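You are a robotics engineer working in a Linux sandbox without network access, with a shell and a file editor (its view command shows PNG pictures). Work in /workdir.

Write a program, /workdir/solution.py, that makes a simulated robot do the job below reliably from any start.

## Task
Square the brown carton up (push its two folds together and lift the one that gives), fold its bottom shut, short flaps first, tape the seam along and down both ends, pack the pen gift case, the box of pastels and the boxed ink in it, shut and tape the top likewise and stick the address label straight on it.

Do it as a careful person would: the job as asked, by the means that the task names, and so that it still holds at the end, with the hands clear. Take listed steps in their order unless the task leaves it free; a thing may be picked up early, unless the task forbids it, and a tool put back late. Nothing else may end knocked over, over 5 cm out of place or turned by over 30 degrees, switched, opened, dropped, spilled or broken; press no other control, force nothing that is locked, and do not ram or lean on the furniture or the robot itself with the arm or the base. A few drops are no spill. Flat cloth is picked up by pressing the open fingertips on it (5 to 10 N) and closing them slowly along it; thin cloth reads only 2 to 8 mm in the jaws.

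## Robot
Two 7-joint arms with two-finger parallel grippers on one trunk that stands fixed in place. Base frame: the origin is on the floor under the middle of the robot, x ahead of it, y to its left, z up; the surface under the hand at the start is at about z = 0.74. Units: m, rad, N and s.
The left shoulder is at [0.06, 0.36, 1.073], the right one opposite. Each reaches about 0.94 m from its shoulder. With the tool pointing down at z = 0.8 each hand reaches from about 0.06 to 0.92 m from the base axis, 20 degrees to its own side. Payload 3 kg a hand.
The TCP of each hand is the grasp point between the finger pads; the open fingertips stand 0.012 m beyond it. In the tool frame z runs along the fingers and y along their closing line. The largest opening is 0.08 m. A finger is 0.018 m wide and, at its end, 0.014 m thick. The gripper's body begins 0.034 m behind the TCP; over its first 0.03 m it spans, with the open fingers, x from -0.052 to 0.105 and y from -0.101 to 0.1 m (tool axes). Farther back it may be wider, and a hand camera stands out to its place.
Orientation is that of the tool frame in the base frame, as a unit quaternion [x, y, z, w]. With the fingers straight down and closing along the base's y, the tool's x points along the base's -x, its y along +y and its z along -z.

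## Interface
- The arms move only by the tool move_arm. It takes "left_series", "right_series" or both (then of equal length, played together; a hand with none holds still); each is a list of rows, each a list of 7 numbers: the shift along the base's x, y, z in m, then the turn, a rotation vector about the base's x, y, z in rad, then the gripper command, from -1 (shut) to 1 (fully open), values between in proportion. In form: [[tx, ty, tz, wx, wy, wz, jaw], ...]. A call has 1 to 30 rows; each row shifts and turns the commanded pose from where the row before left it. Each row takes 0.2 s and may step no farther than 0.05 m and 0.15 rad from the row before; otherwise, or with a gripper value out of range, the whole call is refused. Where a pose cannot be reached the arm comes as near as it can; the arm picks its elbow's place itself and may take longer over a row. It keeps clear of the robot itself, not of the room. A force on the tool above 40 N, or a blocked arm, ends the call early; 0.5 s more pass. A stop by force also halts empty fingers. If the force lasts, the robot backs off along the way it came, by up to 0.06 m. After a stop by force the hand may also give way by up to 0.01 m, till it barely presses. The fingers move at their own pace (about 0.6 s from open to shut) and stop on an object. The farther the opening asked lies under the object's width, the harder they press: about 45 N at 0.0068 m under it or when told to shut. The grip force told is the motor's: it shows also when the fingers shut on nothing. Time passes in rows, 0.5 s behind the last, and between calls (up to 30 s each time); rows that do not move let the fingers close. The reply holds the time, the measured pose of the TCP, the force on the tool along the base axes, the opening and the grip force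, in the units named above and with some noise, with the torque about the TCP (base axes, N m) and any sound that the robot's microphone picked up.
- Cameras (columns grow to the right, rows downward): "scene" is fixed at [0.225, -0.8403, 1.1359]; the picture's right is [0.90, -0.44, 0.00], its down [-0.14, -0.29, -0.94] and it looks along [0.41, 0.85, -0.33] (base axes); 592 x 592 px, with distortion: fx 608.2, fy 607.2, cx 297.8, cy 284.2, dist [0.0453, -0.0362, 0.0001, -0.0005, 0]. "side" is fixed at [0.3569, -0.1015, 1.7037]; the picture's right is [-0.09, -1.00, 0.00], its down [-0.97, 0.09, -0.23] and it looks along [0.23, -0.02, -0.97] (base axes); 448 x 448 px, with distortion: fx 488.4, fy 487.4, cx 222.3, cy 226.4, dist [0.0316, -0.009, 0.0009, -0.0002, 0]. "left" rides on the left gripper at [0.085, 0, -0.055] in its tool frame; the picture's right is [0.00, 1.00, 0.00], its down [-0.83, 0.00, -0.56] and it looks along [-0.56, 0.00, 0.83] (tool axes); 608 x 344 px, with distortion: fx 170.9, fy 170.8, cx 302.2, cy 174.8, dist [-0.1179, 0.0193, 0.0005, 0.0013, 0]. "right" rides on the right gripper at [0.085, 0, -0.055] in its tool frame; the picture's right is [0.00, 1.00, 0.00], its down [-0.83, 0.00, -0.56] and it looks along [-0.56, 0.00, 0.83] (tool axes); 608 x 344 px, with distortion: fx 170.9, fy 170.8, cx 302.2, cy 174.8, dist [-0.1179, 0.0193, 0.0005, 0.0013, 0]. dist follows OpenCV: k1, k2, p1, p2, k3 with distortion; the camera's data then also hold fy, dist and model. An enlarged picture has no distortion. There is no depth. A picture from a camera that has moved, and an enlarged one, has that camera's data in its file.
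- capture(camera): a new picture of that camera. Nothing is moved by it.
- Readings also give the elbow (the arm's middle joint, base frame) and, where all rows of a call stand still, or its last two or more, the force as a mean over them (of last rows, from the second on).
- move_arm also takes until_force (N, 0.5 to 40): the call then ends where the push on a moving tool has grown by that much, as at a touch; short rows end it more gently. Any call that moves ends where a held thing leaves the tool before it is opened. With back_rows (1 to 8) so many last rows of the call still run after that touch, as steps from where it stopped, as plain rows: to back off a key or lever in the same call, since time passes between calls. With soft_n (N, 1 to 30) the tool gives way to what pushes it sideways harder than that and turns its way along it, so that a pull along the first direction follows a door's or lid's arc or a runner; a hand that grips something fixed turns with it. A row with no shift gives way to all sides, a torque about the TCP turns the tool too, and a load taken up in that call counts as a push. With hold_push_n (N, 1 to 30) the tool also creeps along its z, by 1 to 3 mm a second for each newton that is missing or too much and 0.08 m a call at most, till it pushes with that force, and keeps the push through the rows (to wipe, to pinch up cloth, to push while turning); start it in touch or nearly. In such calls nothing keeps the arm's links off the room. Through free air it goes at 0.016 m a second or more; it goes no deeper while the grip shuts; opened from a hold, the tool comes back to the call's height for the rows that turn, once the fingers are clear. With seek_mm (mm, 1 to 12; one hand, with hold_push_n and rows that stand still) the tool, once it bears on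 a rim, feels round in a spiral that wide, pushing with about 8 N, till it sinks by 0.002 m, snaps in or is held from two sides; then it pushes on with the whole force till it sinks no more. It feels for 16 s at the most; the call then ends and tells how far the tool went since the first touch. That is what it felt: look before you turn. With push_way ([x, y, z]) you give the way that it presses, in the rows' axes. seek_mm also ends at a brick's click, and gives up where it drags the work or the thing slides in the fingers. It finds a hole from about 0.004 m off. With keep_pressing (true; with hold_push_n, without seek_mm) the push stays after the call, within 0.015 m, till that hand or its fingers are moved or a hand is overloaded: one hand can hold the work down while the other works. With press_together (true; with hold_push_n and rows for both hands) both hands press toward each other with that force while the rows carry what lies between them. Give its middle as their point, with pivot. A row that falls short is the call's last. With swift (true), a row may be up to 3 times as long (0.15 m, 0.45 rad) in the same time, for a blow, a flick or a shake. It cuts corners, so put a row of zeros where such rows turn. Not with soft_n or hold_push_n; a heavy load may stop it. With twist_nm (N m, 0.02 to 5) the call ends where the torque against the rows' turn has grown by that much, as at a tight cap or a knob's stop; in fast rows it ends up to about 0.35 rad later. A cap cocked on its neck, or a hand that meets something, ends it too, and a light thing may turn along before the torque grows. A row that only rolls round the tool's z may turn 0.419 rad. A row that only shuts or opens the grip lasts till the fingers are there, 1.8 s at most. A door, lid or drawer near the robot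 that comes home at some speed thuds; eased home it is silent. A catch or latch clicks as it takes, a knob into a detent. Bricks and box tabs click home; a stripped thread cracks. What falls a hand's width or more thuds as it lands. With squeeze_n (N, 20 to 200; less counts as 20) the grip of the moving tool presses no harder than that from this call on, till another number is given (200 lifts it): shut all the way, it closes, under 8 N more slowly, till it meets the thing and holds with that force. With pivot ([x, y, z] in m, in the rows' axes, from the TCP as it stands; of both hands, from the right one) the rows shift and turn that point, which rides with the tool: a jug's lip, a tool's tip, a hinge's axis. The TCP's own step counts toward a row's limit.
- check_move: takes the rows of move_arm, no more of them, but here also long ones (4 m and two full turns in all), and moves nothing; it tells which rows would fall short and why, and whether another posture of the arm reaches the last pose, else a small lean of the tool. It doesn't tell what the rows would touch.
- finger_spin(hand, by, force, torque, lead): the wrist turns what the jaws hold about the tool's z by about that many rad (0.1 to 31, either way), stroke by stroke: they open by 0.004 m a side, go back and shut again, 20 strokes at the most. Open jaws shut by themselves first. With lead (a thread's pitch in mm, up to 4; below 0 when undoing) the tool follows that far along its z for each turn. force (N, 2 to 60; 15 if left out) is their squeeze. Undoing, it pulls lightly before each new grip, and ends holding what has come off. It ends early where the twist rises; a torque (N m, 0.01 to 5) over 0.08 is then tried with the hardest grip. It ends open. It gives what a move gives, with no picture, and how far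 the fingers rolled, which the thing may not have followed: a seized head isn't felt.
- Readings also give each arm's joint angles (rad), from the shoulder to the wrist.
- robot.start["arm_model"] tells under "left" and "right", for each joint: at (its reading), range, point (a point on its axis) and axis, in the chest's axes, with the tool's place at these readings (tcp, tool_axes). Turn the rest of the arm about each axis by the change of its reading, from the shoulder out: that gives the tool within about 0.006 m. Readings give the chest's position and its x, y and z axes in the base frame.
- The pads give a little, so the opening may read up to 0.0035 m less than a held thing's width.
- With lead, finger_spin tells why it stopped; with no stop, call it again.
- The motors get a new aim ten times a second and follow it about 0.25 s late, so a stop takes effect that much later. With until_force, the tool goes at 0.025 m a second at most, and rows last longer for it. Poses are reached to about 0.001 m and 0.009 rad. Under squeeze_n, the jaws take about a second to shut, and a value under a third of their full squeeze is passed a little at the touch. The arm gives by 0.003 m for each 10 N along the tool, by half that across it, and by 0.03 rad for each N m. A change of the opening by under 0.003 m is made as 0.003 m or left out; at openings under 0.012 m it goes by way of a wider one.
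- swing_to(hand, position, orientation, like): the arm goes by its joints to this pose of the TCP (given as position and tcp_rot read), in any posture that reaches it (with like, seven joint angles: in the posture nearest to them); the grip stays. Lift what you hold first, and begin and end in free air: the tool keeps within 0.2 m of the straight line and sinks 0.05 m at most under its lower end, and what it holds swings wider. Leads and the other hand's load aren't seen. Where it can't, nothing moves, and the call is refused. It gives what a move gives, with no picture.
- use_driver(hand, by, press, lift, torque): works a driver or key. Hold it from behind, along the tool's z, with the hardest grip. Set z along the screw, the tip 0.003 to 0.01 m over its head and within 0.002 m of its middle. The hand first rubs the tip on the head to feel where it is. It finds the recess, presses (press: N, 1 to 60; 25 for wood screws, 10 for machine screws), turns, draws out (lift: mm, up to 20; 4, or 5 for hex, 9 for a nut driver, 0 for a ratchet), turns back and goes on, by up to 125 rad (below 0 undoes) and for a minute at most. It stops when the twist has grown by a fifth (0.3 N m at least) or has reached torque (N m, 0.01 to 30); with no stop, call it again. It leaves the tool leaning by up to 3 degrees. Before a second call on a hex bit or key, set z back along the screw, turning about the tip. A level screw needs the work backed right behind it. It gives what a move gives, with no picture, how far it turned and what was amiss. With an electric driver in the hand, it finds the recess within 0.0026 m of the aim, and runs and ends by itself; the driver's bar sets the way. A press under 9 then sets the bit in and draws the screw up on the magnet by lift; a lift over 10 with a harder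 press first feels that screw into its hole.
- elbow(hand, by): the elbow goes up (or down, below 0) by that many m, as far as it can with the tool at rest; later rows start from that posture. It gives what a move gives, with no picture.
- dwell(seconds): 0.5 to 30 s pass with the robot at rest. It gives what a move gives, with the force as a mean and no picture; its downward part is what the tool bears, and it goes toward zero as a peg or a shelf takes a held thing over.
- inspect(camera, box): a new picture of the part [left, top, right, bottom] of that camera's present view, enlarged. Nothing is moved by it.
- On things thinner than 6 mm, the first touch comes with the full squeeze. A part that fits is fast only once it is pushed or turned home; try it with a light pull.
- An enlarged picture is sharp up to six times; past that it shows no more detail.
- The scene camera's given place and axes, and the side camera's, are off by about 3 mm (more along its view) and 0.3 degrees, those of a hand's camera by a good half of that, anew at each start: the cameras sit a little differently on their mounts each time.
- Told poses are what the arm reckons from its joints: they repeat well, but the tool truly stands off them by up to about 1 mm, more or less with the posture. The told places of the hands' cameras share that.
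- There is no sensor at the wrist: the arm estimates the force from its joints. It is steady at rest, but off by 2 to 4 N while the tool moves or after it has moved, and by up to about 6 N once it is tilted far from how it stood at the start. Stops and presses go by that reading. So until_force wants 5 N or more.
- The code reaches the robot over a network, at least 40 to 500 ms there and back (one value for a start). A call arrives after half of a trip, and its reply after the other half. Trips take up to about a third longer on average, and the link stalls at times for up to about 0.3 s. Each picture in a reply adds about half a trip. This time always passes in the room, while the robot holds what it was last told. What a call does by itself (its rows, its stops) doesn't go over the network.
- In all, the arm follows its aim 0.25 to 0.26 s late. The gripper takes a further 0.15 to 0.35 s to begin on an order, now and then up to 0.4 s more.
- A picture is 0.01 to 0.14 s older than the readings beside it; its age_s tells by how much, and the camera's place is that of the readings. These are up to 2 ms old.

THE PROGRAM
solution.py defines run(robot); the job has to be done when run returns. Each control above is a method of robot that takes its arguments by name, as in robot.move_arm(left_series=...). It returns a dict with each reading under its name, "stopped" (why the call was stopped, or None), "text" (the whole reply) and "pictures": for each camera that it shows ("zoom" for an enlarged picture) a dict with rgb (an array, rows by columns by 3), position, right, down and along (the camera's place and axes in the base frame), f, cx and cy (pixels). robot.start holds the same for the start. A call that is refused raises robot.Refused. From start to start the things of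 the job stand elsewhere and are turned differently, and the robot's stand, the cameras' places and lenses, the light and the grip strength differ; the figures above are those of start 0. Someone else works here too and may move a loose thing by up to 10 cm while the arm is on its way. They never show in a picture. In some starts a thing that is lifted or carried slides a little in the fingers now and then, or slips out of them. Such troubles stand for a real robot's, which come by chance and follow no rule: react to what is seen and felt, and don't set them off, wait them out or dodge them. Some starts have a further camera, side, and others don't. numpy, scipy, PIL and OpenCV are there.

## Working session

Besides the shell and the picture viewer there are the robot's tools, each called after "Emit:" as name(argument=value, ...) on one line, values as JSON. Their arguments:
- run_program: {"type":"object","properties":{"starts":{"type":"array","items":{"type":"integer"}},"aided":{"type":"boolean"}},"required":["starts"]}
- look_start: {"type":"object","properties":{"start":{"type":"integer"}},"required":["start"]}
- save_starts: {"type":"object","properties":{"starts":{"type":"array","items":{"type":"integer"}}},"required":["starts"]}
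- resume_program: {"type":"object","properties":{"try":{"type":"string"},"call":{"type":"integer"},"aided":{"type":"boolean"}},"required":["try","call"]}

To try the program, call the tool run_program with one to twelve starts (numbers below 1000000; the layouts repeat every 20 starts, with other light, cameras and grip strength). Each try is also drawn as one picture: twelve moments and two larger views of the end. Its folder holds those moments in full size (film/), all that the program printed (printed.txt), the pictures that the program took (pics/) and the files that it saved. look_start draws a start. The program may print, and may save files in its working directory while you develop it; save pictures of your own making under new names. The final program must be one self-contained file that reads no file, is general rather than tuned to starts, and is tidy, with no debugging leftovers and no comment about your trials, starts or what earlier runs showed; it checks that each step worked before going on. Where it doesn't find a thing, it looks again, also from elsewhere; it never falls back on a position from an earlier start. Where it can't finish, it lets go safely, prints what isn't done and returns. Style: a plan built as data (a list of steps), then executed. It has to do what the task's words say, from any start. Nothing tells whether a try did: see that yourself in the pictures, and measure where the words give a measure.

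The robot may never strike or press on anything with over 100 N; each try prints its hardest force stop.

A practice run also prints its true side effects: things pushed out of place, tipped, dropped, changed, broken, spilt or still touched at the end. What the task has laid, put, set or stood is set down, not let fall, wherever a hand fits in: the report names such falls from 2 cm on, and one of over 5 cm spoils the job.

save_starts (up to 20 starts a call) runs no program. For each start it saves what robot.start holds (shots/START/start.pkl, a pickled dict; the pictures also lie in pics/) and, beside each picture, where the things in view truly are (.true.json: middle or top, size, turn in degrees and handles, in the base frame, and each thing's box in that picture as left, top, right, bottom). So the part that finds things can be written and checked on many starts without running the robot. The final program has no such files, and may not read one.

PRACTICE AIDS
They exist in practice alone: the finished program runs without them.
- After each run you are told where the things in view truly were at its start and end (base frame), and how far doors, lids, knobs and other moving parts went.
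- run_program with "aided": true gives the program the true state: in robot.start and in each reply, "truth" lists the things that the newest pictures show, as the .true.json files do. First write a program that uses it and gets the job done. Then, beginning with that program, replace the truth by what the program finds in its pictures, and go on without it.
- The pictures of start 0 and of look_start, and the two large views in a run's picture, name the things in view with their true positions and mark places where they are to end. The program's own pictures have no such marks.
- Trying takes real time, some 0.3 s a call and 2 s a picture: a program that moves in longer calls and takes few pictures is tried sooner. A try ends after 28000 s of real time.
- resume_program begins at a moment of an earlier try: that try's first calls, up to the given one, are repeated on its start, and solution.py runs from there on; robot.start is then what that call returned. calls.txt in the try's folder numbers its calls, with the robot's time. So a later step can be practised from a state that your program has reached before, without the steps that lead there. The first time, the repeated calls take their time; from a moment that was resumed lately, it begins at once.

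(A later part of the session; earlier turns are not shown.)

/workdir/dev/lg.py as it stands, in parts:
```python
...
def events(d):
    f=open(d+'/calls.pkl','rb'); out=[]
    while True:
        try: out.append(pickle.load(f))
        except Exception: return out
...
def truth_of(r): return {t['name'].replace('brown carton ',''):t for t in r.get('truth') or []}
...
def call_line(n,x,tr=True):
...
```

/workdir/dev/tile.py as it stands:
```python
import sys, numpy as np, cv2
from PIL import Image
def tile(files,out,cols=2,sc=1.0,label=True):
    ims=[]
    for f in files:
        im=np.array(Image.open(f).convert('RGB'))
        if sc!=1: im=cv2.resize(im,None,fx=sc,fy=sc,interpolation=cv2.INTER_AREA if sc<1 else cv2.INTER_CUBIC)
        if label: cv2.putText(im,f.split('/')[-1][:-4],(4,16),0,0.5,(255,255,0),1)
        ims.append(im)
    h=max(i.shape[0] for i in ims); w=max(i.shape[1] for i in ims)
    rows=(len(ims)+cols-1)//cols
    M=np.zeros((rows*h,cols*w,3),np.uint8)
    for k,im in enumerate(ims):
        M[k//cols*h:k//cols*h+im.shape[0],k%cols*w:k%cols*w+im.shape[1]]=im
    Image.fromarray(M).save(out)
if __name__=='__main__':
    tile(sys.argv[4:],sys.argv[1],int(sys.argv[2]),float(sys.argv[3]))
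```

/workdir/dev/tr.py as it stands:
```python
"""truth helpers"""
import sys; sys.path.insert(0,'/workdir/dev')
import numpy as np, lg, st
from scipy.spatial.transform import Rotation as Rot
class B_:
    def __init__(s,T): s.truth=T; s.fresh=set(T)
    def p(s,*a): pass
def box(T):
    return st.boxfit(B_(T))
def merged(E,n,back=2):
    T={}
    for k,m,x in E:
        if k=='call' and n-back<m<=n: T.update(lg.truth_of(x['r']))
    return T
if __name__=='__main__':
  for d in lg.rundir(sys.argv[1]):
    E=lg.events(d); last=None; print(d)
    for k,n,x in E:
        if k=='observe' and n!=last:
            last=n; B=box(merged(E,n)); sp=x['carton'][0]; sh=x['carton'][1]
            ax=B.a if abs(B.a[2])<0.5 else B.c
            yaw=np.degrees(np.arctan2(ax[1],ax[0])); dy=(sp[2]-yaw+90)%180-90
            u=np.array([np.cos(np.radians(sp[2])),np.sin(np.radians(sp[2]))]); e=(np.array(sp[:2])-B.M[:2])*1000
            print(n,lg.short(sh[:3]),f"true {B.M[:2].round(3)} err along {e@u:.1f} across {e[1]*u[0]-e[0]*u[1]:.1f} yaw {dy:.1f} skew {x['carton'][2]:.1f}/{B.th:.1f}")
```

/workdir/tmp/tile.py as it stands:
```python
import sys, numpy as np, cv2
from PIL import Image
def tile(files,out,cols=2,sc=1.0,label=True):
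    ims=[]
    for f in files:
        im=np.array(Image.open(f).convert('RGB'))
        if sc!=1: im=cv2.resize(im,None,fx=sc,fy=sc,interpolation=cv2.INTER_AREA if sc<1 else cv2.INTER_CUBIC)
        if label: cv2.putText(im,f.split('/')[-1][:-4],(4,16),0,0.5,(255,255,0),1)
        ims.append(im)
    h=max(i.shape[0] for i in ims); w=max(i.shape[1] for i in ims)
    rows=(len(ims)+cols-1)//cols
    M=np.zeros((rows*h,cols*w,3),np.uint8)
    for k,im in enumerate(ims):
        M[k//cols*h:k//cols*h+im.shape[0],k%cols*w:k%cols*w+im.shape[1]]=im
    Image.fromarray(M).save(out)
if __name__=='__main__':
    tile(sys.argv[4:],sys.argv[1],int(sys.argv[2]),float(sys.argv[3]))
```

```bash
cd /workdir && cat >> dev/tr.py <<'EOF'
def gun_in_hand(r):
    """handle origin in the tool frame (mm): nominal (60,0,0); and the centre"""
    g=lg.truth_of(r).get('blue tape gun')
    if not g or 'right_position' not in r: return ''
    R=Rot.from_quat(r['right_tcp_rot']).as_matrix(); p=np.array(r['right_position'])
    h=(np.array(g['handles'][0])-p)@R*1000; c=(np.array(g['centre'])-p)@R*1000; d=c-h
    return f"h{lg.I(h)} c{lg.I(c)} pitch {np.degrees(np.arctan2(d[2],-d[0])):.0f}"
EOF
python - <<'EOF'
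import sys; sys.path.insert(0,'dev'); import lg,tr,numpy as np
sys.argv.append('-q')
E=lg.events('runs/100_start15')
for k,n,x in E:
    if k=='call' and n>=164 and x['name']!='capture': print(lg.call_line(n,x,False)[:190].replace(' o22.1/42',''),tr.gun_in_hand(x['r']))
EOF
python3 dev/tile.py tmp/v.png 1 1 $(ls runs/100*/pics/*scene.png | tail -1)
```

```text
164 [370] tape:1411 |R 644,-140,1025 F1,2,-6 E347,-323,1224 q0.2,0.8,-0.3,1.3,1.3,2.2,1.0 h61,0,0 c-32,17,0 pitch -0
165 [372] reach_under:496<tape |L 393,-162,1066 F-1,2,-2 |R 644,-141,1025 F1,2,-6 SHORT l row 3 (row 3: the arm would meet the other arm; short by 0.016 m and 0 E347,-323,1224 q0.2, h61,0,0 c-32,18,0 pitch 0
166 [374] reach_under:498<tape elbow |R 643,-140,1025 F1,3,-7 E347,-464,1190 q-0.6,1.0,0.9,1.4,0.7,1.7,1.2 h62,0,0 c-32,18,0 pitch 0
167 [377] reach_under:496<tape |L 447,-283,977 F1,2,-1 |R 644,-140,1025 F0,3,-6 E347,-464,1190 q-0.6,1.0,0.9,1.4,0.7,1.7,1.2 h61,-1,0 c-32,17,0 pitch -0
168 [380] tape:1413 |L 447,-283,924 F-1,2,6 |R 643,-140,1025 F1,2,-6 o22.1/41 E347,-464,1190 q-0.6,1.0,0.9,1.4,0.7,1.7,1.2 h61,0,0 c-32,17,0 pitch -0
169 [382] tape:1414 |L 448,-284,922 F-2,3,16 |R 643,-140,1026 F1,3,-6 E347,-464,1190 q-0.6,1.0,0.9,1.4,0.7,1.7,1.2 h62,0,0 c-31,17,-1 pitch -1
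170 [383] feel:1388<tape |L 448,-284,922 F-2,2,17 |R 635,-146,1025 F0,2,-6 E340,-470,1199 q-0.6,1.0,0.9,1.5,0.7,1.7,1.2 h62,0,0 c-32,17,0 pitch 0
171 [385] feel:1391<tape |L 448,-284,922 F-1,2,16 |R 633,-146,1024 F0,1,-6 E340,-471,1200 q-0.6,1.0,0.9,1.5,0.7,1.7,1.2 h62,0,0 c-32,18,0 pitch -0
172 [386] feel:1391<tape |L 448,-284,922 F-1,2,16 |R 632,-149,1024 F1,2,-6 E338,-473,1202 q-0.6,1.0,0.9,1.5,0.7,1.7,1.2 h62,0,0 c-32,17,0 pitch 0
173 [387] feel:1391<tape |L 448,-284,922 F-1,3,17 |R 630,-150,1024 F1,2,-6 E337,-474,1203 q-0.6,1.0,0.9,1.5,0.7,1.7,1.2 h62,0,0 c-32,17,-1 pitch -0
174 [388] feel:1391<tape |L 448,-284,922 F-1,2,16 |R 627,-151,1024 F0,2,-6 E335,-475,1206 q-0.6,1.0,0.9,1.5,0.7,1.7,1.2 h62,1,0 c-31,17,0 pitch -0
175 [389] feel:1391<tape |L 448,-284,922 F-1,2,16 |R 626,-153,1024 F0,2,-7 E334,-476,1207 q-0.6,1.0,0.9,1.5,0.7,1.7,1.2 h62,0,0 c-32,17,0 pitch 0
176 [390] feel:1391<tape |L 448,-284,922 F-1,2,16 |R 624,-154,1024 F0,2,-8 E333,-477,1209 q-0.6,1.0,0.9,1.5,0.7,1.7,1.2 h62,0,0 c-32,17,0 pitch -0
177 [391] feel:1391<tape |L 448,-284,922 F-1,2,17 |R 622,-156,1024 F2,4,-8 E332,-479,1210 q-0.6,1.0,0.9,1.5,0.7,1.7,1.2 h61,1,0 c-32,18,0 pitch -0
178 [392] feel:1391<tape |L 448,-284,922 F-2,2,17 |R 621,-157,1025 F5,5,-7 E331,-480,1211 q-0.6,1.0,0.9,1.5,0.7,1.7,1.2 h62,1,0 c-32,18,0 pitch -0
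179 [398] tape:1418 |L 448,-284,922 F-1,2,16 |R 602,-170,1099 F1,2,-6 E299,-488,1254 q-0.7,0.8,1.0,1.6,0.7,1.7,1.2 heard rip, rip h62,0,0 c-31,17,-1 pitch -0
180 [399] feel:1388<tape |L 448,-284,922 F-1,2,16 |R 602,-170,1098 F0,2,-6 o22.1/43 E300,-488,1254 q-0.7,0.8,1.0,1.6,0.7,1.7,1.2 h61,0,-1 c-32,17,0 pitch 1
181 [400] feel:1391<tape |L 448,-284,922 F-1,2,16 |R 602,-170,1096 F0,2,-6 E301,-488,1253 q-0.7,0.8,1.0,1.6,0.7,1.7,1.2 h62,0,0 c-31,17,0 pitch -0
182 [401] feel:1391<tape |L 448,-284,922 F-1,2,16 |R 602,-170,1094 F0,2,-6 E301,-488,1252 q-0.7,0.8,1.0,1.6,0.7,1.7,1.2 h62,0,0 c-31,18,0 pitch 0
183 [402] feel:1391<tape |L 448,-284,922 F-1,2,16 |R 602,-170,1092 F0,2,-6 E301,-488,1252 q-0.7,0.8,1.0,1.6,0.7,1.7,1.2 h62,0,-1 c-31,18,0 pitch 0
184 [403] feel:1391<tape |L 448,-284,922 F-1,2,16 |R 602,-170,1090 F1,2,-5 E302,-488,1251 q-0.7,0.8,1.0,1.6,0.7,1.7,1.2 h62,0,0 c-31,18,0 pitch -0
185 [404] feel:1391<tape |L 448,-284,922 F-1,2,16 |R 602,-170,1090 F1,2,2 E302,-488,1251 q-0.7,0.8,1.0,1.6,0.7,1.7,1.2 heard rip h62,1,0 c-32,18,0 pitch 0
186 [406] tape:1420 |L 448,-284,922 F-1,2,17 |R 586,-181,1092 F0,3,1 E288,-495,1264 q-0.8,0.8,1.0,1.7,0.7,1.7,1.1 h62,0,0 c-31,18,0 pitch 0
187 [409] tape:1421 |L 360,-161,1000 F0,0,-1 E288,-495,1264 q-0.8,0.8,1.0,1.7,0.7,1.7,1.1 h62,0,-1 c-32,18,0 pitch 0
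188 [416] tape:1422 |R 404,-313,1096 F2,2,0 E146,-474,1367 q-1.5,0.3,1.2,2.2,0.7,2.0,0.4 heard rip, rip, rip, rip, rip h62,0,-1 c-32,18,0 pitch 0
189 [420] tape:1422 |R 313,-381,1054 F2,2,-1 E113,-467,1377 q-1.9,0.2,1.3,2.4,0.5,2.1,-0.4 heard rip h61,-1,0 c-32,18,0 pitch -0
190 [424] tape:1425 |L 536,-218,930 F-2,3,0 E112,-467,1377 q-1.9,0.2,1.3,2.4,0.5,2.1,-0.4 h62,-1,0 c-32,18,-1 pitch -0
191 [426] tape:1426 |L 536,-220,922 F-4,2,19 E113,-467,1377 q-1.9,0.2,1.3,2.4,0.5,2.1,-0.4 h61,-1,0 c-32,18,0 pitch 0
192 [432] tape:1427 |L 536,-220,922 F-2,3,19 |R 260,-418,1014 F1,2,-6 E85,-508,1363 q-2.0,0.3,1.3,2.5,0.3,2.0,-0.7 h61,0,0 c-32,17,0 pitch -0
193 [434] feel:1388<tape |L 536,-220,922 F-2,2,19 |R 260,-418,999 F1,3,-7 o22.1/43 E85,-525,1354 q-1.9,0.4,1.2,2.5,0.2,2.0,-0.7 h61,0,0 c-32,17,0 pitch -0
194 [435] feel:1391<tape |L 536,-220,922 F0,3,19 |R 263,-415,998 F-4,1,-5 E87,-526,1353 q-1.9,0.4,1.2,2.5,0.2,2.0,-0.7 heard rip h61,1,0 c-33,17,-1 pitch -0
195 [436] feel:1391<tape |L 537,-219,922 F1,4,19 |R 265,-414,998 F-5,-1,-6 E87,-526,1353 q-1.9,0.4,1.2,2.5,0.3,2.0,-0.7 h61,0,0 c-32,18,0 pitch -0
196 [438] tape:1429 |L 537,-219,922 F1,3,19 |R 265,-414,968 F-4,-2,-5 E91,-554,1334 q-1.8,0.5,1.1,2.5,0.2,1.9,-0.7 heard rip, rip h61,1,0 c-32,17,0 pitch -0
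197 [444] tape:1431 |L 536,-220,922 F-1,1,19 |R 324,-371,1115 F0,3,-6 E141,-360,1389 q-1.8,-0.1,1.3,2.3,0.6,2.4,-0.2 h61,0,0 c-32,17,0 pitch 0
```

View /workdir/tmp/v.png

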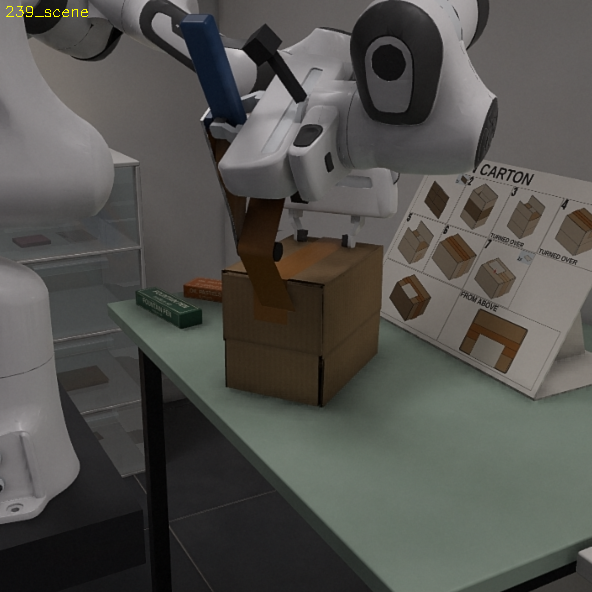

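```bash
cd /workdir; wc -l src/*; cat src/a_base.py; cat src/c_motion.py
```

```text
  205 src/a_base.py
  160 src/b_vision.py
  179 src/c_motion.py
  194 src/d_find.py
  166 src/e_poses.py
  213 src/f_room.py
  475 src/g_job.py
 1592 total
"""Square up a flat carton, fold and tape its bottom, pack it, tape its top and label it.

The job is a list of steps (PLAN, at the end of this file). Each step looks with the hand
cameras, fits a model of the thing to its outline, moves, and checks what came of it.
Lengths are in metres and angles in degrees unless a name says otherwise.
"""
from collections import namedtuple
from itertools import permutations, product

import cv2
import numpy as np
from scipy.spatial.transform import Rotation

# ---------------------------------------------------------------- sizes

TABLE = 0.74                                # height of the table top
BOARD = 0.0032                              # thickness of the card
LENGTH, WIDTH, FLAP = 0.21, 0.14, 0.07      # of the carton, inside
HALF_L, HALF_W = LENGTH / 2 + BOARD, WIDTH / 2 + BOARD
LONG_HINGE, SHORT_HINGE = 0.048, 0.0445     # from the carton's middle to the flaps' creases
SHUT_END, OPEN_END = LONG_HINGE + BOARD / 2, LONG_HINGE + FLAP
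FLAT_HALF = (LENGTH + WIDTH) / 2
GOODS = {"pen case": (0.155, 0.042, 0.026), "pastels": (0.092, 0.052, 0.024), "ink": (0.048, 0.048, 0.052)}
FEEDER = (0.118, 0.12, 0.075)
LABEL = (0.114, 0.076)
LEAFLET = (0.193, 0.42, 0.265)              # it leans back from its foot
FLAT, CARTON, GUN = "flat carton", "carton", "tape gun"
HANDS = ("left", "right")
SHOULDER = {"left": np.array([0.06, 0.36, 1.073]), "right": np.array([0.06, -0.36, 1.073])}
SHOULDER_RADIUS, COLUMN_RADIUS = 0.13, 0.072  # of a shoulder's housing, and of the column under it
X, Y, Z = np.eye(3)


class Trouble(Exception):
    """A step did not do what it should."""


class OutOfReach(Trouble):
    """An arm has stopped short of its pose."""


def require(holds, trouble):
    if not holds:
        raise Trouble(trouble)


# ---------------------------------------------------------------- geometry

Pose = namedtuple("Pose", "p R width", defaults=(None, None))  # of a hand; None keeps the value


def vec(*values):
    return np.array(values, float)


def cos(angle):
    return np.cos(np.radians(angle))


def sin(angle):
    return np.sin(np.radians(angle))


def bearing(way):
    return np.degrees(np.arctan2(way[1], way[0]))


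def nearest(angle, reference, period=360):
    """The equivalent of an angle that lies nearest to the reference."""
    return angle + period * round((reference - angle) / period)


def turn(axis, angle):
    return Rotation.from_rotvec(axis * np.radians(angle)).as_matrix()


def tool(fingers, camera):
    """The tool's axes from the way the fingers point and the side the camera is on."""
    return np.stack([camera, np.cross(fingers, camera), fingers], 1)


def down(camera_bearing):
    return tool(-Z, vec(cos(camera_bearing), sin(camera_bearing), 0))


def touching(point, R, offset, width=None):
    """The pose that brings a point of the hand (offset, tool axes) to a point in space."""
    return Pose(point - R @ vec(*offset), R, width)


def shifted(pose, shift):
    return pose._replace(p=pose.p + shift)


class Spot(namedtuple("Spot", "x y yaw")):
    """A frame on the table top. Things and hand poses are described in such frames."""

    @property
    def R(self):
        return turn(Z, self.yaw)

    def world(self, points):
        return np.asarray(points) @ self.R.T + (self.x, self.y, TABLE)

    def local(self, points):
        return (np.asarray(points) - (self.x, self.y, TABLE)) @ self.R

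    def pose(self, pose):
        return Pose(self.world(pose.p), None if pose.R is None else self.R @ pose.R, pose.width)

    def inside(self, pose):
        return Pose(self.local(pose.p), self.R.T @ pose.R, pose.width)

    def moved(self, along=0.0, across=0.0, yaw=0.0):
        return Spot(*self.world([along, across, 0])[:2], self.yaw + yaw)

    def toward(self, other, share):
        return Spot(*(np.array(self) + share * (np.array(other) - np.array(self))))

    def distance(self, other):
        return np.hypot(self.x - other.x, self.y - other.y)


def quad(corner, side_a, side_b):
    return np.array([corner, corner + side_a, corner + side_a + side_b, corner + side_b])


def block(low, high):
    """The faces of a box with these opposite corners."""
    low, sides = vec(*low), np.diag(vec(*high) - vec(*low))
    return np.array([quad(low + far * sides[i], sides[i - 1], sides[i - 2]) for i in range(3) for far in (0, 1)])


def standing(size):
    return block((-size[0] / 2, -size[1] / 2, 0), (size[0] / 2, size[1] / 2, size[2]))


def disc(middle, radius):
    rim = [vec(*middle) + radius * vec(cos(a), sin(a), 0) for a in np.arange(0, 361, 22.5)]
    return np.array([[vec(*middle), *rim[i:i + 3]] for i in range(0, 16, 2)])


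def carton_faces(upper, lower, skew=90):
    """The carton's outer faces about its middle, length along x.

    upper and lower give the flaps' angles (0 open, 90 shut) on the walls at -y, +y, -x and +x.
    """
    across, outward = vec(cos(skew), sin(skew), 0), vec(sin(skew), -cos(skew), 0)
    walls = [(-WIDTH / 2 * across, -Y, X * LENGTH, LONG_HINGE), (WIDTH / 2 * across, Y, X * LENGTH, LONG_HINGE),
             (-LENGTH / 2 * X, -outward, across * WIDTH, SHORT_HINGE), (LENGTH / 2 * X, outward, across * WIDTH, SHORT_HINGE)]
    faces = []
    for (middle, out, side, hinge), *angles in zip(walls, upper, lower):
        whole = side * (1 + 2 * BOARD / np.linalg.norm(side))
        faces.append(quad(middle + BOARD * out - whole / 2 - LONG_HINGE * Z, whole, 2 * LONG_HINGE * Z))
        for end, angle in zip((Z, -Z), angles):
            crease = middle + hinge * end + BOARD / 2 * (out + cos(angle) * out + sin(angle) * end)
            faces.append(quad(crease - side / 2, side, FLAP * (cos(angle) * end - sin(angle) * out)))
    return np.array(faces)


def depth(faces):
    return -faces[..., 2].min()


def resting(faces):
    return faces + depth(faces) * Z


OPEN, SHUT = (0, 0, 0, 0), (90, 90, 90, 90)
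SPLAYED, FOLDED, AJAR = -80, 87, 45         # flaps bent out, short ones bent in, long ones bent in
FLAT_FACES = block((-FLAT_HALF - 0.001, -OPEN_END, 0.001), (FLAT_HALF + 0.001, OPEN_END, 0.008))


class Shape(namedtuple("Shape", "attitude upper lower skew", defaults=(90,))):
    """How the carton stands (a rotation vector), the angles of its flaps and the angle between its walls."""

    def centred(self, skew=90):
        return carton_faces(self.upper, self.lower, skew) @ Rotation.from_rotvec(self.attitude, degrees=True).as_matrix().T

    def faces(self, skew=90):
        return resting(self.centred(skew))

    @property
    def middle(self):
        return depth(self.centred())

    def flaps(self, long, short):
        return self._replace(upper=(long, long, short, short))


LYING = Shape((90, 0, 0), OPEN, OPEN)
BOTTOM_UP = Shape((0, 0, 0), OPEN, OPEN)
ON_END = Shape((0, 90, 0), SHUT, OPEN)
UPRIGHT = Shape((0, 0, 0), OPEN, SHUT)
SEALED = Shape((0, 0, 0), SHUT, SHUT)

# The tape gun, in a frame on its handle: x toward the roller, y toward the blade.
GUN_HEIGHT = 0.029                          # of the handle's axis when the gun lies on the table
GUN_ROLLER = vec(0.234, -0.039, 0)
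GUN_GRIP = Pose(vec(0.06, 0, 0), tool(-Z, -X))
GUN_HANDLE = ((-0.056, -0.011, 0.017), (0.071, 0.011, 0.044))
GUN_HUB = vec(0.1305, 0.026, 0.0535)
GUN_BLUE = np.concatenate([block(*GUN_HANDLE), disc(GUN_HUB, 0.037)])
GUN_BALLS = np.array([*[(x, 0, 0, 0.018) for x in np.linspace(-0.042, 0.07, 5)], (0.13, 0.026, 0, 0.056),
                      (0.19, -0.005, 0, 0.028), (0.234, -0.039, 0.012, 0.015), (0.234, -0.039, -0.012, 0.015)])


# ---------------------------------------------------------------- motion

BASE = Spot(0, 0, 0)
TRAVEL, LOW_TRAVEL = 0.34, 0.26             # heights of a hand on its way
SIDES = {"left": -1, "right": 1}
PARKED = {"left": Pose(vec(0.42, 0.25, TRAVEL), down(160), 0.08), "right": Pose(vec(0.42, -0.56, TRAVEL), down(200), 0.08)}
MIDDLE_BEARING = {"left": 90, "right": 225}  # of the camera, in the wrist's range
# The hands point down or at each other. They change over in one place; of each posture, the tool's axes and the joints (rad) there.
CHANGING_PLACE = {"left": vec(0.48, -0.05, TRAVEL), "right": vec(0.48, -0.49, TRAVEL)}
POSTURES = {"down": {"left": (down(140), [0.65, 0.11, 0.13, 1.91, -0.02, 1.13, 0.09]),
                     "right": (down(220), [-0.14, -0.34, -0.15, 2.4, -0.06, 1.07, -0.95])},
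            "level": {"left": (tool(-Y, Z), [0.42, 0.1, 0.1, 2.35, 1.96, 1.22, 0.64]),
                      "right": (tool(Y, Z), [-0.63, 0.27, -0.12, 2.06, 1.02, 2.1, 0.64])}}
HAND_BALLS = np.array([*[(0, y, -0.055, 0.021) for y in np.linspace(-0.083, 0.083, 8)],
                       *[(0, y, -0.088, 0.028) for y in np.linspace(-0.076, 0.076, 6)],
                       (-0.04, 0, -0.068, 0.02), (0.055, 0, -0.07, 0.02), (0.093, 0, -0.072, 0.023),
                       (0, 0, -0.145, 0.047), (0, 0, -0.19, 0.052), (0, 0, -0.23, 0.052)])


def hand_balls(pose):
    """The hand as balls: x, y, z and radius."""
    fingers = [(0, side * (pose.width / 2 + 0.8 * r), z, r) for side in (-1, 1) for z, r in ((0.004, 0.009), (-0.011, 0.011), (-0.027, 0.014))]
    balls = np.vstack([fingers, HAND_BALLS])
    return np.c_[balls[:, :3] @ pose.R.T + pose.p, balls[:, 3]]


def pair(pose_of, *case):
    """The poses of both hands, from a function of a hand's side."""
    return {hand: pose_of(side, *case) for hand, side in SIDES.items()}


def both(pose_of, *cases):
    """The ways of both hands, through each of these cases."""
    return {hand: [pose_of(side, *case) for case in cases] for hand, side in SIDES.items()}


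def rotation_between(start, end):
    return Rotation.from_matrix(end @ start.T).as_rotvec()


class Body:
    """The robot, moved by hand poses that are given in a frame on the table."""

    def __init__(self, robot):
        self.robot, self.readings = robot, robot.start
        self.aim = {hand: self.pose(hand) for hand in HANDS}
        self.posture = "down"
        self.heard = ""
        self.moves = 0

    def call(self, control, **arguments):
        reply = getattr(self.robot, control)(**arguments)
        self.heard += str(reply.get("heard") or "")
        if "left_position" in reply:
            self.readings = reply
            self.moves += 1
        return reply

    def pose(self, hand):
        R = Rotation.from_quat(self.readings[hand + "_tcp_rot"]).as_matrix()
        return Pose(vec(*self.readings[hand + "_position"]), R, self.opening(hand))

    def opening(self, hand):
        return float(self.readings[hand + "_opening"])

    def force(self, hand, frame=BASE):
        return vec(*self.readings[hand + "_contact_force"]) @ frame.R

    def aimed(self, hand, frame=BASE):
        return frame.inside(self.aim[hand])

    def settle(self):
        """Take the poses that the hands have as their aims."""
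        self.aim = {hand: self.pose(hand)._replace(width=aim.width) for hand, aim in self.aim.items()}

    def rows(self, ways, step, swing):
        """Cut the ways into rows of move_arm, each with the poses that it leads to."""
        now, rows = dict(self.aim), []
        for leg in range(max(map(len, ways.values()))):
            goals = {hand: Pose(*(old if new is None else new for old, new in zip(now[hand], way[min(leg, len(way) - 1)])))
                     for hand, way in ways.items()}
            changes = {hand: np.r_[goal.p - now[hand].p, rotation_between(now[hand].R, goal.R)] for hand, goal in goals.items()}
            count = int(max(max(np.linalg.norm(c[:3]) / step, np.degrees(np.linalg.norm(c[3:])) / swing) for c in changes.values()) + 0.999)
            for _ in range(max(count, 1)):
                row = {hand: change / max(count, 1) for hand, change in changes.items()}
                now = {**now, **{hand: Pose(now[hand].p + part[:3], Rotation.from_rotvec(part[3:]).as_matrix() @ now[hand].R, goals[hand].width)
                                 for hand, part in row.items()}}
                rows.append(({hand: [*part.tolist(), min(float(now[hand].width) / 0.04 - 1, 1.0)] for hand, part in row.items()}, now))
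        return rows

    def move(self, frame, step=0.03, swing=7, left=None, right=None, **options):
        """Move through one pose or a list of them. True if a touch that was asked for ended the move."""
        ways = {hand: [frame.pose(pose) for pose in (way if isinstance(way, list) else [way])]
                for hand, way in zip(HANDS, (left, right)) if way is not None}
        rows = self.rows(ways, step, swing)
        for first in range(0, len(rows), 30):
            part = rows[first:first + 30]
            reply = self.call("move_arm", **{hand + "_series": [row[hand] for row, _ in part] for hand in ways}, **options)
            self.aim = part[-1][1]
            short = [line for line in reply["text"].splitlines() if "out of reach" in line]
            if short or reply["stopped"]:
                self.settle()
                if short:
                    raise OutOfReach(short[0])
                require("as much as was asked" in reply["stopped"], reply["stopped"])
                return True
        return False

    def shift(self, hand, by, step=0.03, **options):
        return self.move(BASE, step, **{hand: shifted(self.aimed(hand), by)}, **options)

    def grip(self, hand, width, **options):
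        """Open or shut the fingers; gives the opening."""
        self.move(BASE, **{hand: [self.aimed(hand)._replace(width=width)] * (7 if width == 0 else 4)}, **options)
        return self.opening(hand)

    def holds(self, hand):
        return self.aim[hand].width == 0 and self.opening(hand) > 0.012

    def lower(self, frame, step=0.008, **poses):
        """Go to poses that should be free."""
        if self.move(frame, step, **poses, until_force=10):
            raise Trouble("something is in the fingers' way")

    def reach_under(self, frame, way):
        """Move the left hand; the right elbow gives way where it has to."""
        for _ in range(3):
            try:
                return self.move(frame, left=way)
            except OutOfReach:
                self.call("elbow", hand="right", by=-0.04)
        return self.move(frame, left=way)

    def wait(self, seconds):
        self.call("dwell", seconds=seconds)

    def rise(self, height=TRAVEL):
        self.settle()
        low = {hand: self.aimed(hand) for hand in HANDS if self.aimed(hand).p[2] < height - 0.02}
        if low:
            self.move(BASE, 0.04, **{hand: shifted(pose, (height - pose.p[2]) * Z) for hand, pose in low.items()})

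    def travel(self, frame, height=TRAVEL, step=0.045, **goals):
        """Bring hands that point more or less down up, round by the way the wrists allow, and over their goals."""
        self.rise(height)
        self.take_posture("down")
        starts, goals = {hand: self.aimed(hand) for hand in HANDS}, {hand: BASE.inside(frame.pose(goal)) for hand, goal in goals.items()}
        ends = {hand: np.r_[goals[hand].p[:2], max(height, goals[hand].p[2])] if hand in goals else starts[hand].p for hand in HANDS}
        closing = np.linalg.norm(ends["left"] - ends["right"]) < min(0.36, np.linalg.norm(starts["left"].p - starts["right"].p))
        crowded = np.linalg.norm(starts["left"].p - starts["right"].p) < 0.3
        ways = {}
        for hand, goal in goals.items():
            start = starts[hand]
            first, last = (nearest(bearing(pose.R[:, 0]), MIDDLE_BEARING[hand]) for pose in (start, goal))
            halfway = down((first + last) / 2) if abs(last - first) > 90 else Rotation.from_matrix([start.R, goal.R]).mean().as_matrix()
            shares = (0, 0, 1) if closing else (1, 1, 1) if crowded else (0.5, 1, 1)
            ways[hand] = [Pose(start.p + shares[0] * (ends[hand] - start.p), start.R, goal.width)] if crowded and not closing else []
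            ways[hand] += [Pose(start.p + share * (ends[hand] - start.p), R, goal.width) for share, R in zip(shares, (halfway, goal.R, goal.R))]
        self.move(BASE, step, 8.4, **ways)

    def travel_alone(self, frame, hand, goal, height=TRAVEL):
        """Bring one hand over its goal, and the other out of its way."""
        self.travel(BASE, height, **{**PARKED, hand: BASE.inside(frame.pose(goal))})

    def take_posture(self, posture):
        if posture == self.posture:
            return
        places = {hand: Pose(CHANGING_PLACE[hand], R, 0.08) for hand, (R, _) in POSTURES[self.posture].items()}
        if self.posture == "down":
            self.travel(BASE, **places)
        else:
            self.move(BASE, 0.04, **places)
        self.posture = posture
        for hand, (R, joints) in POSTURES[posture].items():
            self.call("swing_to", hand=hand, position=BASE.world(CHANGING_PLACE[hand]).tolist(),
                      orientation=Rotation.from_matrix(R).as_quat().tolist(), like=joints)
        self.settle()
```

```bash
cd /workdir; cat src/e_poses.py; cat dev/go; cat dev/hook.py
```

```text
# ---------------------------------------------------------------- hand poses

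TIP, BACKSTOP = (0, 0, 0.012), (-0.008, 0, 0.009)   # points of the fingers, in the tool's axes

# Squaring, in a frame at the fold that stays down, x along the carton.
SQUARING_YAW = -90
SLIDE = 0.11                                # how far the carton is slid along while it rises


def leaned(lean, camera):
    return turn(Y, -lean) @ tool(-Z, camera)


def beside_fold(side, gap, height):
    """Fingers on end beside one of the flat carton's two folds."""
    return touching(vec(FLAT_HALF + side * (FLAT_HALF + gap), 0, height), leaned(9.5 + side / 2, side * X), TIP, 0.05)


def arc(angle):
    return WIDTH * vec(cos(angle), 0, sin(angle))


def slid(angle):
    return np.interp(angle, (44, 64), (0, SLIDE))


def rising_fold(angle):
    return vec(slid(angle) + LENGTH, 0, 2 * BOARD) + arc(angle)


def fold_on_fingers(angle, along=0.0, up=0.0):
    """The right fingers' flanks against the rising fold."""
    return touching(rising_fold(angle) + vec(along, 0, up), leaned(np.interp(angle, (40, 85), (10, 35)), X), (-0.0105, 0, -0.018), 0.05)


def fold_under_hand(angle, up=0.0):
    """The right hand's heel on the top wall, with its fingers behind the fold."""
    return touching(rising_fold(angle) + vec(-0.0545, 0, up), leaned(np.interp(angle, (104, 135), (35, 56)), X), (-0.052, 0, -0.05), 0.05)


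def backstop(angle, point):
    """The left fingers behind the other fold, which lean away as the wall rises."""
    way = vec(slid(angle), 0, np.interp(angle, (32, 44, 60, 76), (0, 0.003, 0.004, 0.012)))
    return touching(point + way, leaned(np.interp(angle, (44, 60, 76), (9, 14, 34)), -X), BACKSTOP, 0.05)


# All further poses are in a frame under the carton's middle, x along the carton.
Quarter = namedtuple("Quarter", "before after axis angle grip roll tilt")   # a quarter turn between both hands
STAND_UP = Quarter(LYING, BOTTOM_UP, X, -90, vec(0, -0.018, 0.04), 20, 0)
TIP_OVER = Quarter(BOTTOM_UP.flaps(90, 90), ON_END, Y, 90, vec(-0.02, 0, 0.01), -45, 0)
SET_UPRIGHT = Quarter(ON_END, UPRIGHT, Y, 90, vec(-0.034, 0, 0.018), -90, 8)


def clamp(side, quarter, gap, share=0.0, lift=0.0):
    """Fingertips on two opposite walls, at a share of the quarter turn."""
    Q, out, tilt = turn(quarter.axis, share * quarter.angle), side * quarter.axis, share * quarter.tilt
    camera = Q @ turn(quarter.axis, quarter.roll) @ Z
    point = (depth(quarter.before.centred() @ Q.T) + lift) * Z + Q @ quarter.grip + (quarter.axis @ (HALF_L, HALF_W, 0) + gap) * out
    return touching(point, tool(-cos(tilt) * out - sin(tilt) * camera, cos(tilt) * camera - sin(tilt) * out), (0.008, 0, 0.0115), 0.035)


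def level_lookout(side, quarter):
    out = side * quarter.axis
    return Pose((quarter.axis @ (HALF_L, HALF_W, 0) + 0.07) * out + 0.3 * Z, tool(-out, Z), 0.08)


def flap_point(hinge, angle, radius, thickness):
    """(outward, up) of a point on a flap, from its wall's line and the carton's middle."""
    return thickness * cos(angle) - radius * sin(angle), hinge + radius * cos(angle) + thickness * sin(angle)


def on_short_flap(side, shape, angle, up=0.0):
    """One finger behind a short flap, the other outside the carton."""
    out, height = flap_point(SHORT_HINGE, angle, np.interp(angle, (0, 90, 135), (0.06, 0.043, 0.038)), 0.0096)
    width = np.interp(angle, (10, 65), (0.014, 0.08))
    point = vec(side * (HALF_L - BOARD / 2 + out), -0.035 if shape.lower == OPEN else -0.01, shape.middle + height + up)
    R = leaned((side > 0) * np.interp(angle, (10, 70), (8, 4)), -Y)
    return touching(point, R, (0, -side * np.sign(R[0, 1]) * (width / 2 + 0.007), 0.005), width)


def on_long_flap(side, shape, angle, up=0.0, away=0.0, inside=False):
    """Both fingers on the outside of a long flap, or on its inside."""
    face = -1 if inside else 1
    out, height = flap_point(LONG_HINGE, angle, np.interp(-angle if inside else angle, (-80, -50, 0, 90), (0.058, 0.056, 0.056, 0.046)), 0.0076 * face)
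    lean = 20 if inside else np.interp(angle, (-45, -15), (42, 22))
    point = vec(side * 0.04, side * (HALF_W - BOARD / 2 + out + away), shape.middle + height + up)
    return touching(point, turn(X, -side * lean) @ tool(-Z, side * Y), (-0.003 * face, 0, 0.0055), 0.08)


def astride_flaps(shape, angle, along, up=0.0):
    """One of the left fingers on each long flap."""
    out, height = flap_point(LONG_HINGE, angle, 0.052, BOARD / 2)
    width = min(2 * (HALF_W - BOARD / 2 + out), 0.08) if along > 0 else 0.06
    return touching(vec(along, 0, shape.middle + height + up), leaned(-8 if along > 0 else 10, X), TIP, width)


def gun_at(shape, along, up, lean, aside=0.0, roller=GUN_ROLLER):
    """The right hand's pose that has the gun's roller there, from the middle of the carton's top."""
    toward_roller, toward_blade = vec(-sin(lean), 0, -cos(lean)), vec(-cos(lean), 0, sin(lean))
    R = np.stack([toward_roller, toward_blade, np.cross(toward_roller, toward_blade)], 1)
    return Pose(vec(along, aside, shape.middle + SHUT_END + up) + R @ (GUN_GRIP.p - roller), R @ GUN_GRIP.R, 0.0)


def gun_balls(pose):
    R = pose.R @ GUN_GRIP.R.T
    return np.c_[pose.p + (GUN_BALLS[:, :3] - GUN_GRIP.p) @ R.T, GUN_BALLS[:, 3]]


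def on_gun(up=0.0, width=0.055):
    """In the frame of the lying gun."""
    return Pose(GUN_GRIP.p + (GUN_HEIGHT + up) * Z, GUN_GRIP.R, width)


def carrying_gun(spot):
    """In the base frame: the gun as it lies at that spot, but raised and drawn back."""
    return Pose(vec(0.45, spot.y, TRAVEL), spot.R @ GUN_GRIP.R, 0.0)


def label_hand(point, way, width):
    """The left fingers one over the other, slanting down along a way."""
    return Pose(point, tool(cos(41) * way - sin(41) * Z, np.cross(Z, way)), width)


def at_feeder(ahead, up, width=0.0):
    """In the frame of the label on its feeder."""
    return label_hand(vec(ahead, 0, FEEDER[2] + up), X, width)


def laying_label(along, up, width=0.0):
    return label_hand(vec(along, 0, 2 * SHUT_END + up), -X, width)


def dabbing(along, up):
    return touching(vec(along, 0, 2 * SHUT_END + up), down(0), TIP, 0.03)


# Packing. A good is taken near its end, slantwise, so that its other end hangs low in the carton.
Packing = namedtuple("Packing", "end above pitch place yaw")
PACKING = {"pen case": Packing(0.066, 0.004, 13, vec(-0.047, 0.021, 0.069), 10),
           "pastels": Packing(0.036, 0.004, 25, vec(0.045, -0.017, 0.069), -170),
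           "ink": Packing(0.0, 0.0, 0, vec(-0.003, -0.016, 0.084), 0)}


def on_good(name, size):
    """In the good's frame."""
    end, above, pitch = PACKING[name][:3]
    return Pose(vec(-end, 0, size[2] + above), leaned(pitch, X), size[1] + 0.022)


# A thing is slid over the table between the fingers, or under their tips.
Hold = namedtuple("Hold", "hand pose pinch")
ON_FLAT = Hold("right", Pose(0.02 * Z, down(-90), 0.08), False)


def on_flap(shape):
    return Hold("right", Pose(vec(0, HALF_W - BOARD / 2, shape.middle + OPEN_END - 0.018), down(0), 0.05), True)


def holds_on(name, size):
    if name == GUN:
        return [Hold("right", on_gun(), True)]
    if size[2] > size[1]:
        return [Hold(hand, Pose(size[2] * Z, down(camera), size[1] + 0.022), True) for hand in HANDS for camera in (0, 90, 180, 270)]
    return [Hold(hand, Pose((size[2] + TIP[2]) * Z, down(camera), 0.045), False) for hand in HANDS for camera in (90, 270)]
#!/usr/bin/env python3
# go [plain] | go [from=RUN:STEP] [last=N] [stop=1] [snap=1]
import sys,glob,pickle
sys.path.insert(0,'/workdir/dev'); import mk
o=dict(a.split('=') if '=' in a else (a,1) for a in sys.argv[1:])
src=mk.source()
if 'plain' not in o:
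    res=None
    if 'from' in o:
        r,s=o['from'].split(':'); d=glob.glob(f'/workdir/runs/{r}*')[0]; res=f'{d}/state{int(s):02d}.pkl'
        f=open(d+'/calls.pkl','rb')
        while True:
            k,n,x=pickle.load(f)
            if k=='step' and x[0]==int(s): print('resume',d.split('/')[-1],'call',n,x); break
    src+=open('/workdir/dev/hook.py').read()+f"\nRESUME={res!r}; LAST={int(o.get('last',99))}; STOP_AT_TROUBLE={int(o.get('stop',0))}; SNAP={int(o.get('snap',0))}\n"
if 'exp' in o: src+=f"AT={int(o.get('at',0))}\n"+open(o['exp']).read()
compile(src,'solution.py','exec'); open('/workdir/solution.py','w').write(src)


# ================================================================ DEV HOOK
import pickle as _pk, sys as _sys, time as _time, traceback as _tb
_G = globals()


class _P(_pk.Pickler):
    def persistent_id(self, o):
        if isinstance(o, _Rec): return 'robot'
        if isinstance(o, type) and _G.get(o.__name__) is o: return o.__name__
        return None


class _Rec:
    def __init__(s, robot, n):
        s.r, s.start, s.Refused, s.n, s.out = robot, robot.start, robot.Refused, n, open('calls.pkl', 'wb')
        s.ev('start', {k: v for k, v in robot.start.items() if k not in ('pictures', 'arm_model')})
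        s.job = None
    def ev(s, kind, data):
        _pk.dump((kind, s.n, data), s.out); s.out.flush()
    def __getattr__(s, name):
        def f(**kw):
            fr, chain = _sys._getframe(1), []
            while fr:
                if fr.f_code.co_name not in ('call', 'attempt', 'perform', 'run', '<lambda>', '<listcomp>', 'wrapped') and fr.f_globals is _G: chain.append((fr.f_code.co_name, fr.f_lineno))
                fr = fr.f_back
            cpu = _time.process_time()
            try:
                r = getattr(s.r, name)(**kw)
            except s.Refused as e:
                s.ev('refused', (name, chain, str(e))); raise
            s.n += 1
            s.ev('call', dict(name=name, chain=chain, kw=kw, cpu=cpu, r={k: v for k, v in r.items() if k not in ('pictures',)}))
            return r
        return f


def _plain(o):
    if isinstance(o, tuple): return [_plain(x) for x in o]
    if isinstance(o, np.ndarray): return o.tolist()
    return o


def zoom(job, at, size=0.35, cam='scene'):
    rec = job.body.robot
    if not hasattr(zoom, cam): setattr(zoom, cam, rec.capture(camera=cam)['pictures'][cam])
    c = getattr(zoom, cam); d = np.array(at) - c['position']; z = d @ c['along']
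    H, W = c['rgb'].shape[:2]; h = min(size * c['f'] / z / 2, H / 2 - 1)
    u, v = np.clip(c['cx'] + c['f'] * (d @ c['right']) / z, h, W - h), np.clip(c['cy'] + c['f'] * (d @ c['down']) / z, h, H - h)
    rec.inspect(camera=cam, box=[int(u - h), int(v - h), int(u + h), int(v + h)])


def run(robot):
    rec = _Rec(robot, 0)
    job, first = Job(rec), 0
    if RESUME:
        class U(_pk.Unpickler):
            def persistent_load(self, k): return rec if k == 'robot' else _G[k]
        first, rec.n, old = U(open(RESUME, 'rb')).load()
        for a, b in ((job.body, old.body), (job.eyes, old.eyes)): a.__dict__.update({k: v for k, v in b.__dict__.items() if k != 'body'})
        job.__dict__.update({k: v for k, v in old.__dict__.items() if k not in ('body', 'eyes')})
    def spy(cls, name):
        f = getattr(cls, name)
        def wrapped(self, *a, **k):
            r = f(self, *a, **k)
            rec.ev(name, dict(args=[_plain(x) for x in a if not callable(x)], result=_plain(r) if name != 'clearing' else [(n, _plain(tuple(w)), h.hand, h.pinch) for n, w, h in r], carton=_plain(job.carton)))
            return r
        setattr(cls, name, wrapped)
    for cls, name in ((Job, 'observe'), (Job, 'find'), (Job, 'hover'), (Job, 'feel'), (Eyes, 'search'), (Room, 'clearing'), (Room, 'working_spot'), (Room, 'squaring_spot')):
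        if name == 'working_spot' or name == 'squaring_spot':
            f = getattr(cls, name)
            def g(self, *a, f=f, name=name):
                r = f(self, *a); rec.ev(name, dict(args=[], result=_plain(r))); return r
            setattr(cls, name, g)
        elif hasattr(cls, name): spy(cls, name)
    global attempt
    _attempt = attempt
    def attempt(robot, says, action, *arguments):
        try:
            action(*arguments)
        except (Trouble, robot.Refused) as trouble:
            rec.ev('trouble', (says, str(trouble)))
            print(f'{says}: {str(trouble)[:90]}')
            if SNAP: rec.capture(camera='scene')
            if STOP_AT_TROUBLE and 'left the tool' not in str(trouble): raise SystemExit
            return False
        return True
    if 'exp' in _G:
        rec.n = AT or rec.n
        if 'left_position' in robot.start: job.body.readings = robot.start
        if AT:
            job.body.aim = {h: job.body.pose(h)._replace(width=0.0 if job.body.readings[h + '_grasp_force'] > 5 else job.body.opening(h)) for h in HANDS}
        try: exp(job)
        except (Trouble, robot.Refused) as e: print('exp:', str(e)[:150]); rec.capture(camera='scene')
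        return
    try:
        for index, step in list(enumerate(PLAN))[first:LAST + 1]:
            last, job.eyes.last = job.eyes.last, None
            _P(open(f'state{index:02d}.pkl', 'wb')).dump((index, rec.n, job))
            job.eyes.last = last
            rec.ev('step', (index, step.says))
            if not perform(rec, job, step):
                attempt(rec, 'let go', job.let_go)
                print('Not done:', step.says)
                return
            if SNAP > 1 and (step.do is Job.check_shut or step.says.startswith(('pack the ink', 'take the hands'))): zoom(job, job.carton.spot.world([0, 0, 0.08]))
        index += 1
        job.eyes.last = None
        _P(open(f'state{index:02d}.pkl', 'wb')).dump((index, rec.n, job))
        rec.ev('step', (index, 'end'))
        print('Done.')
    except SystemExit:
        print('stopped')
```

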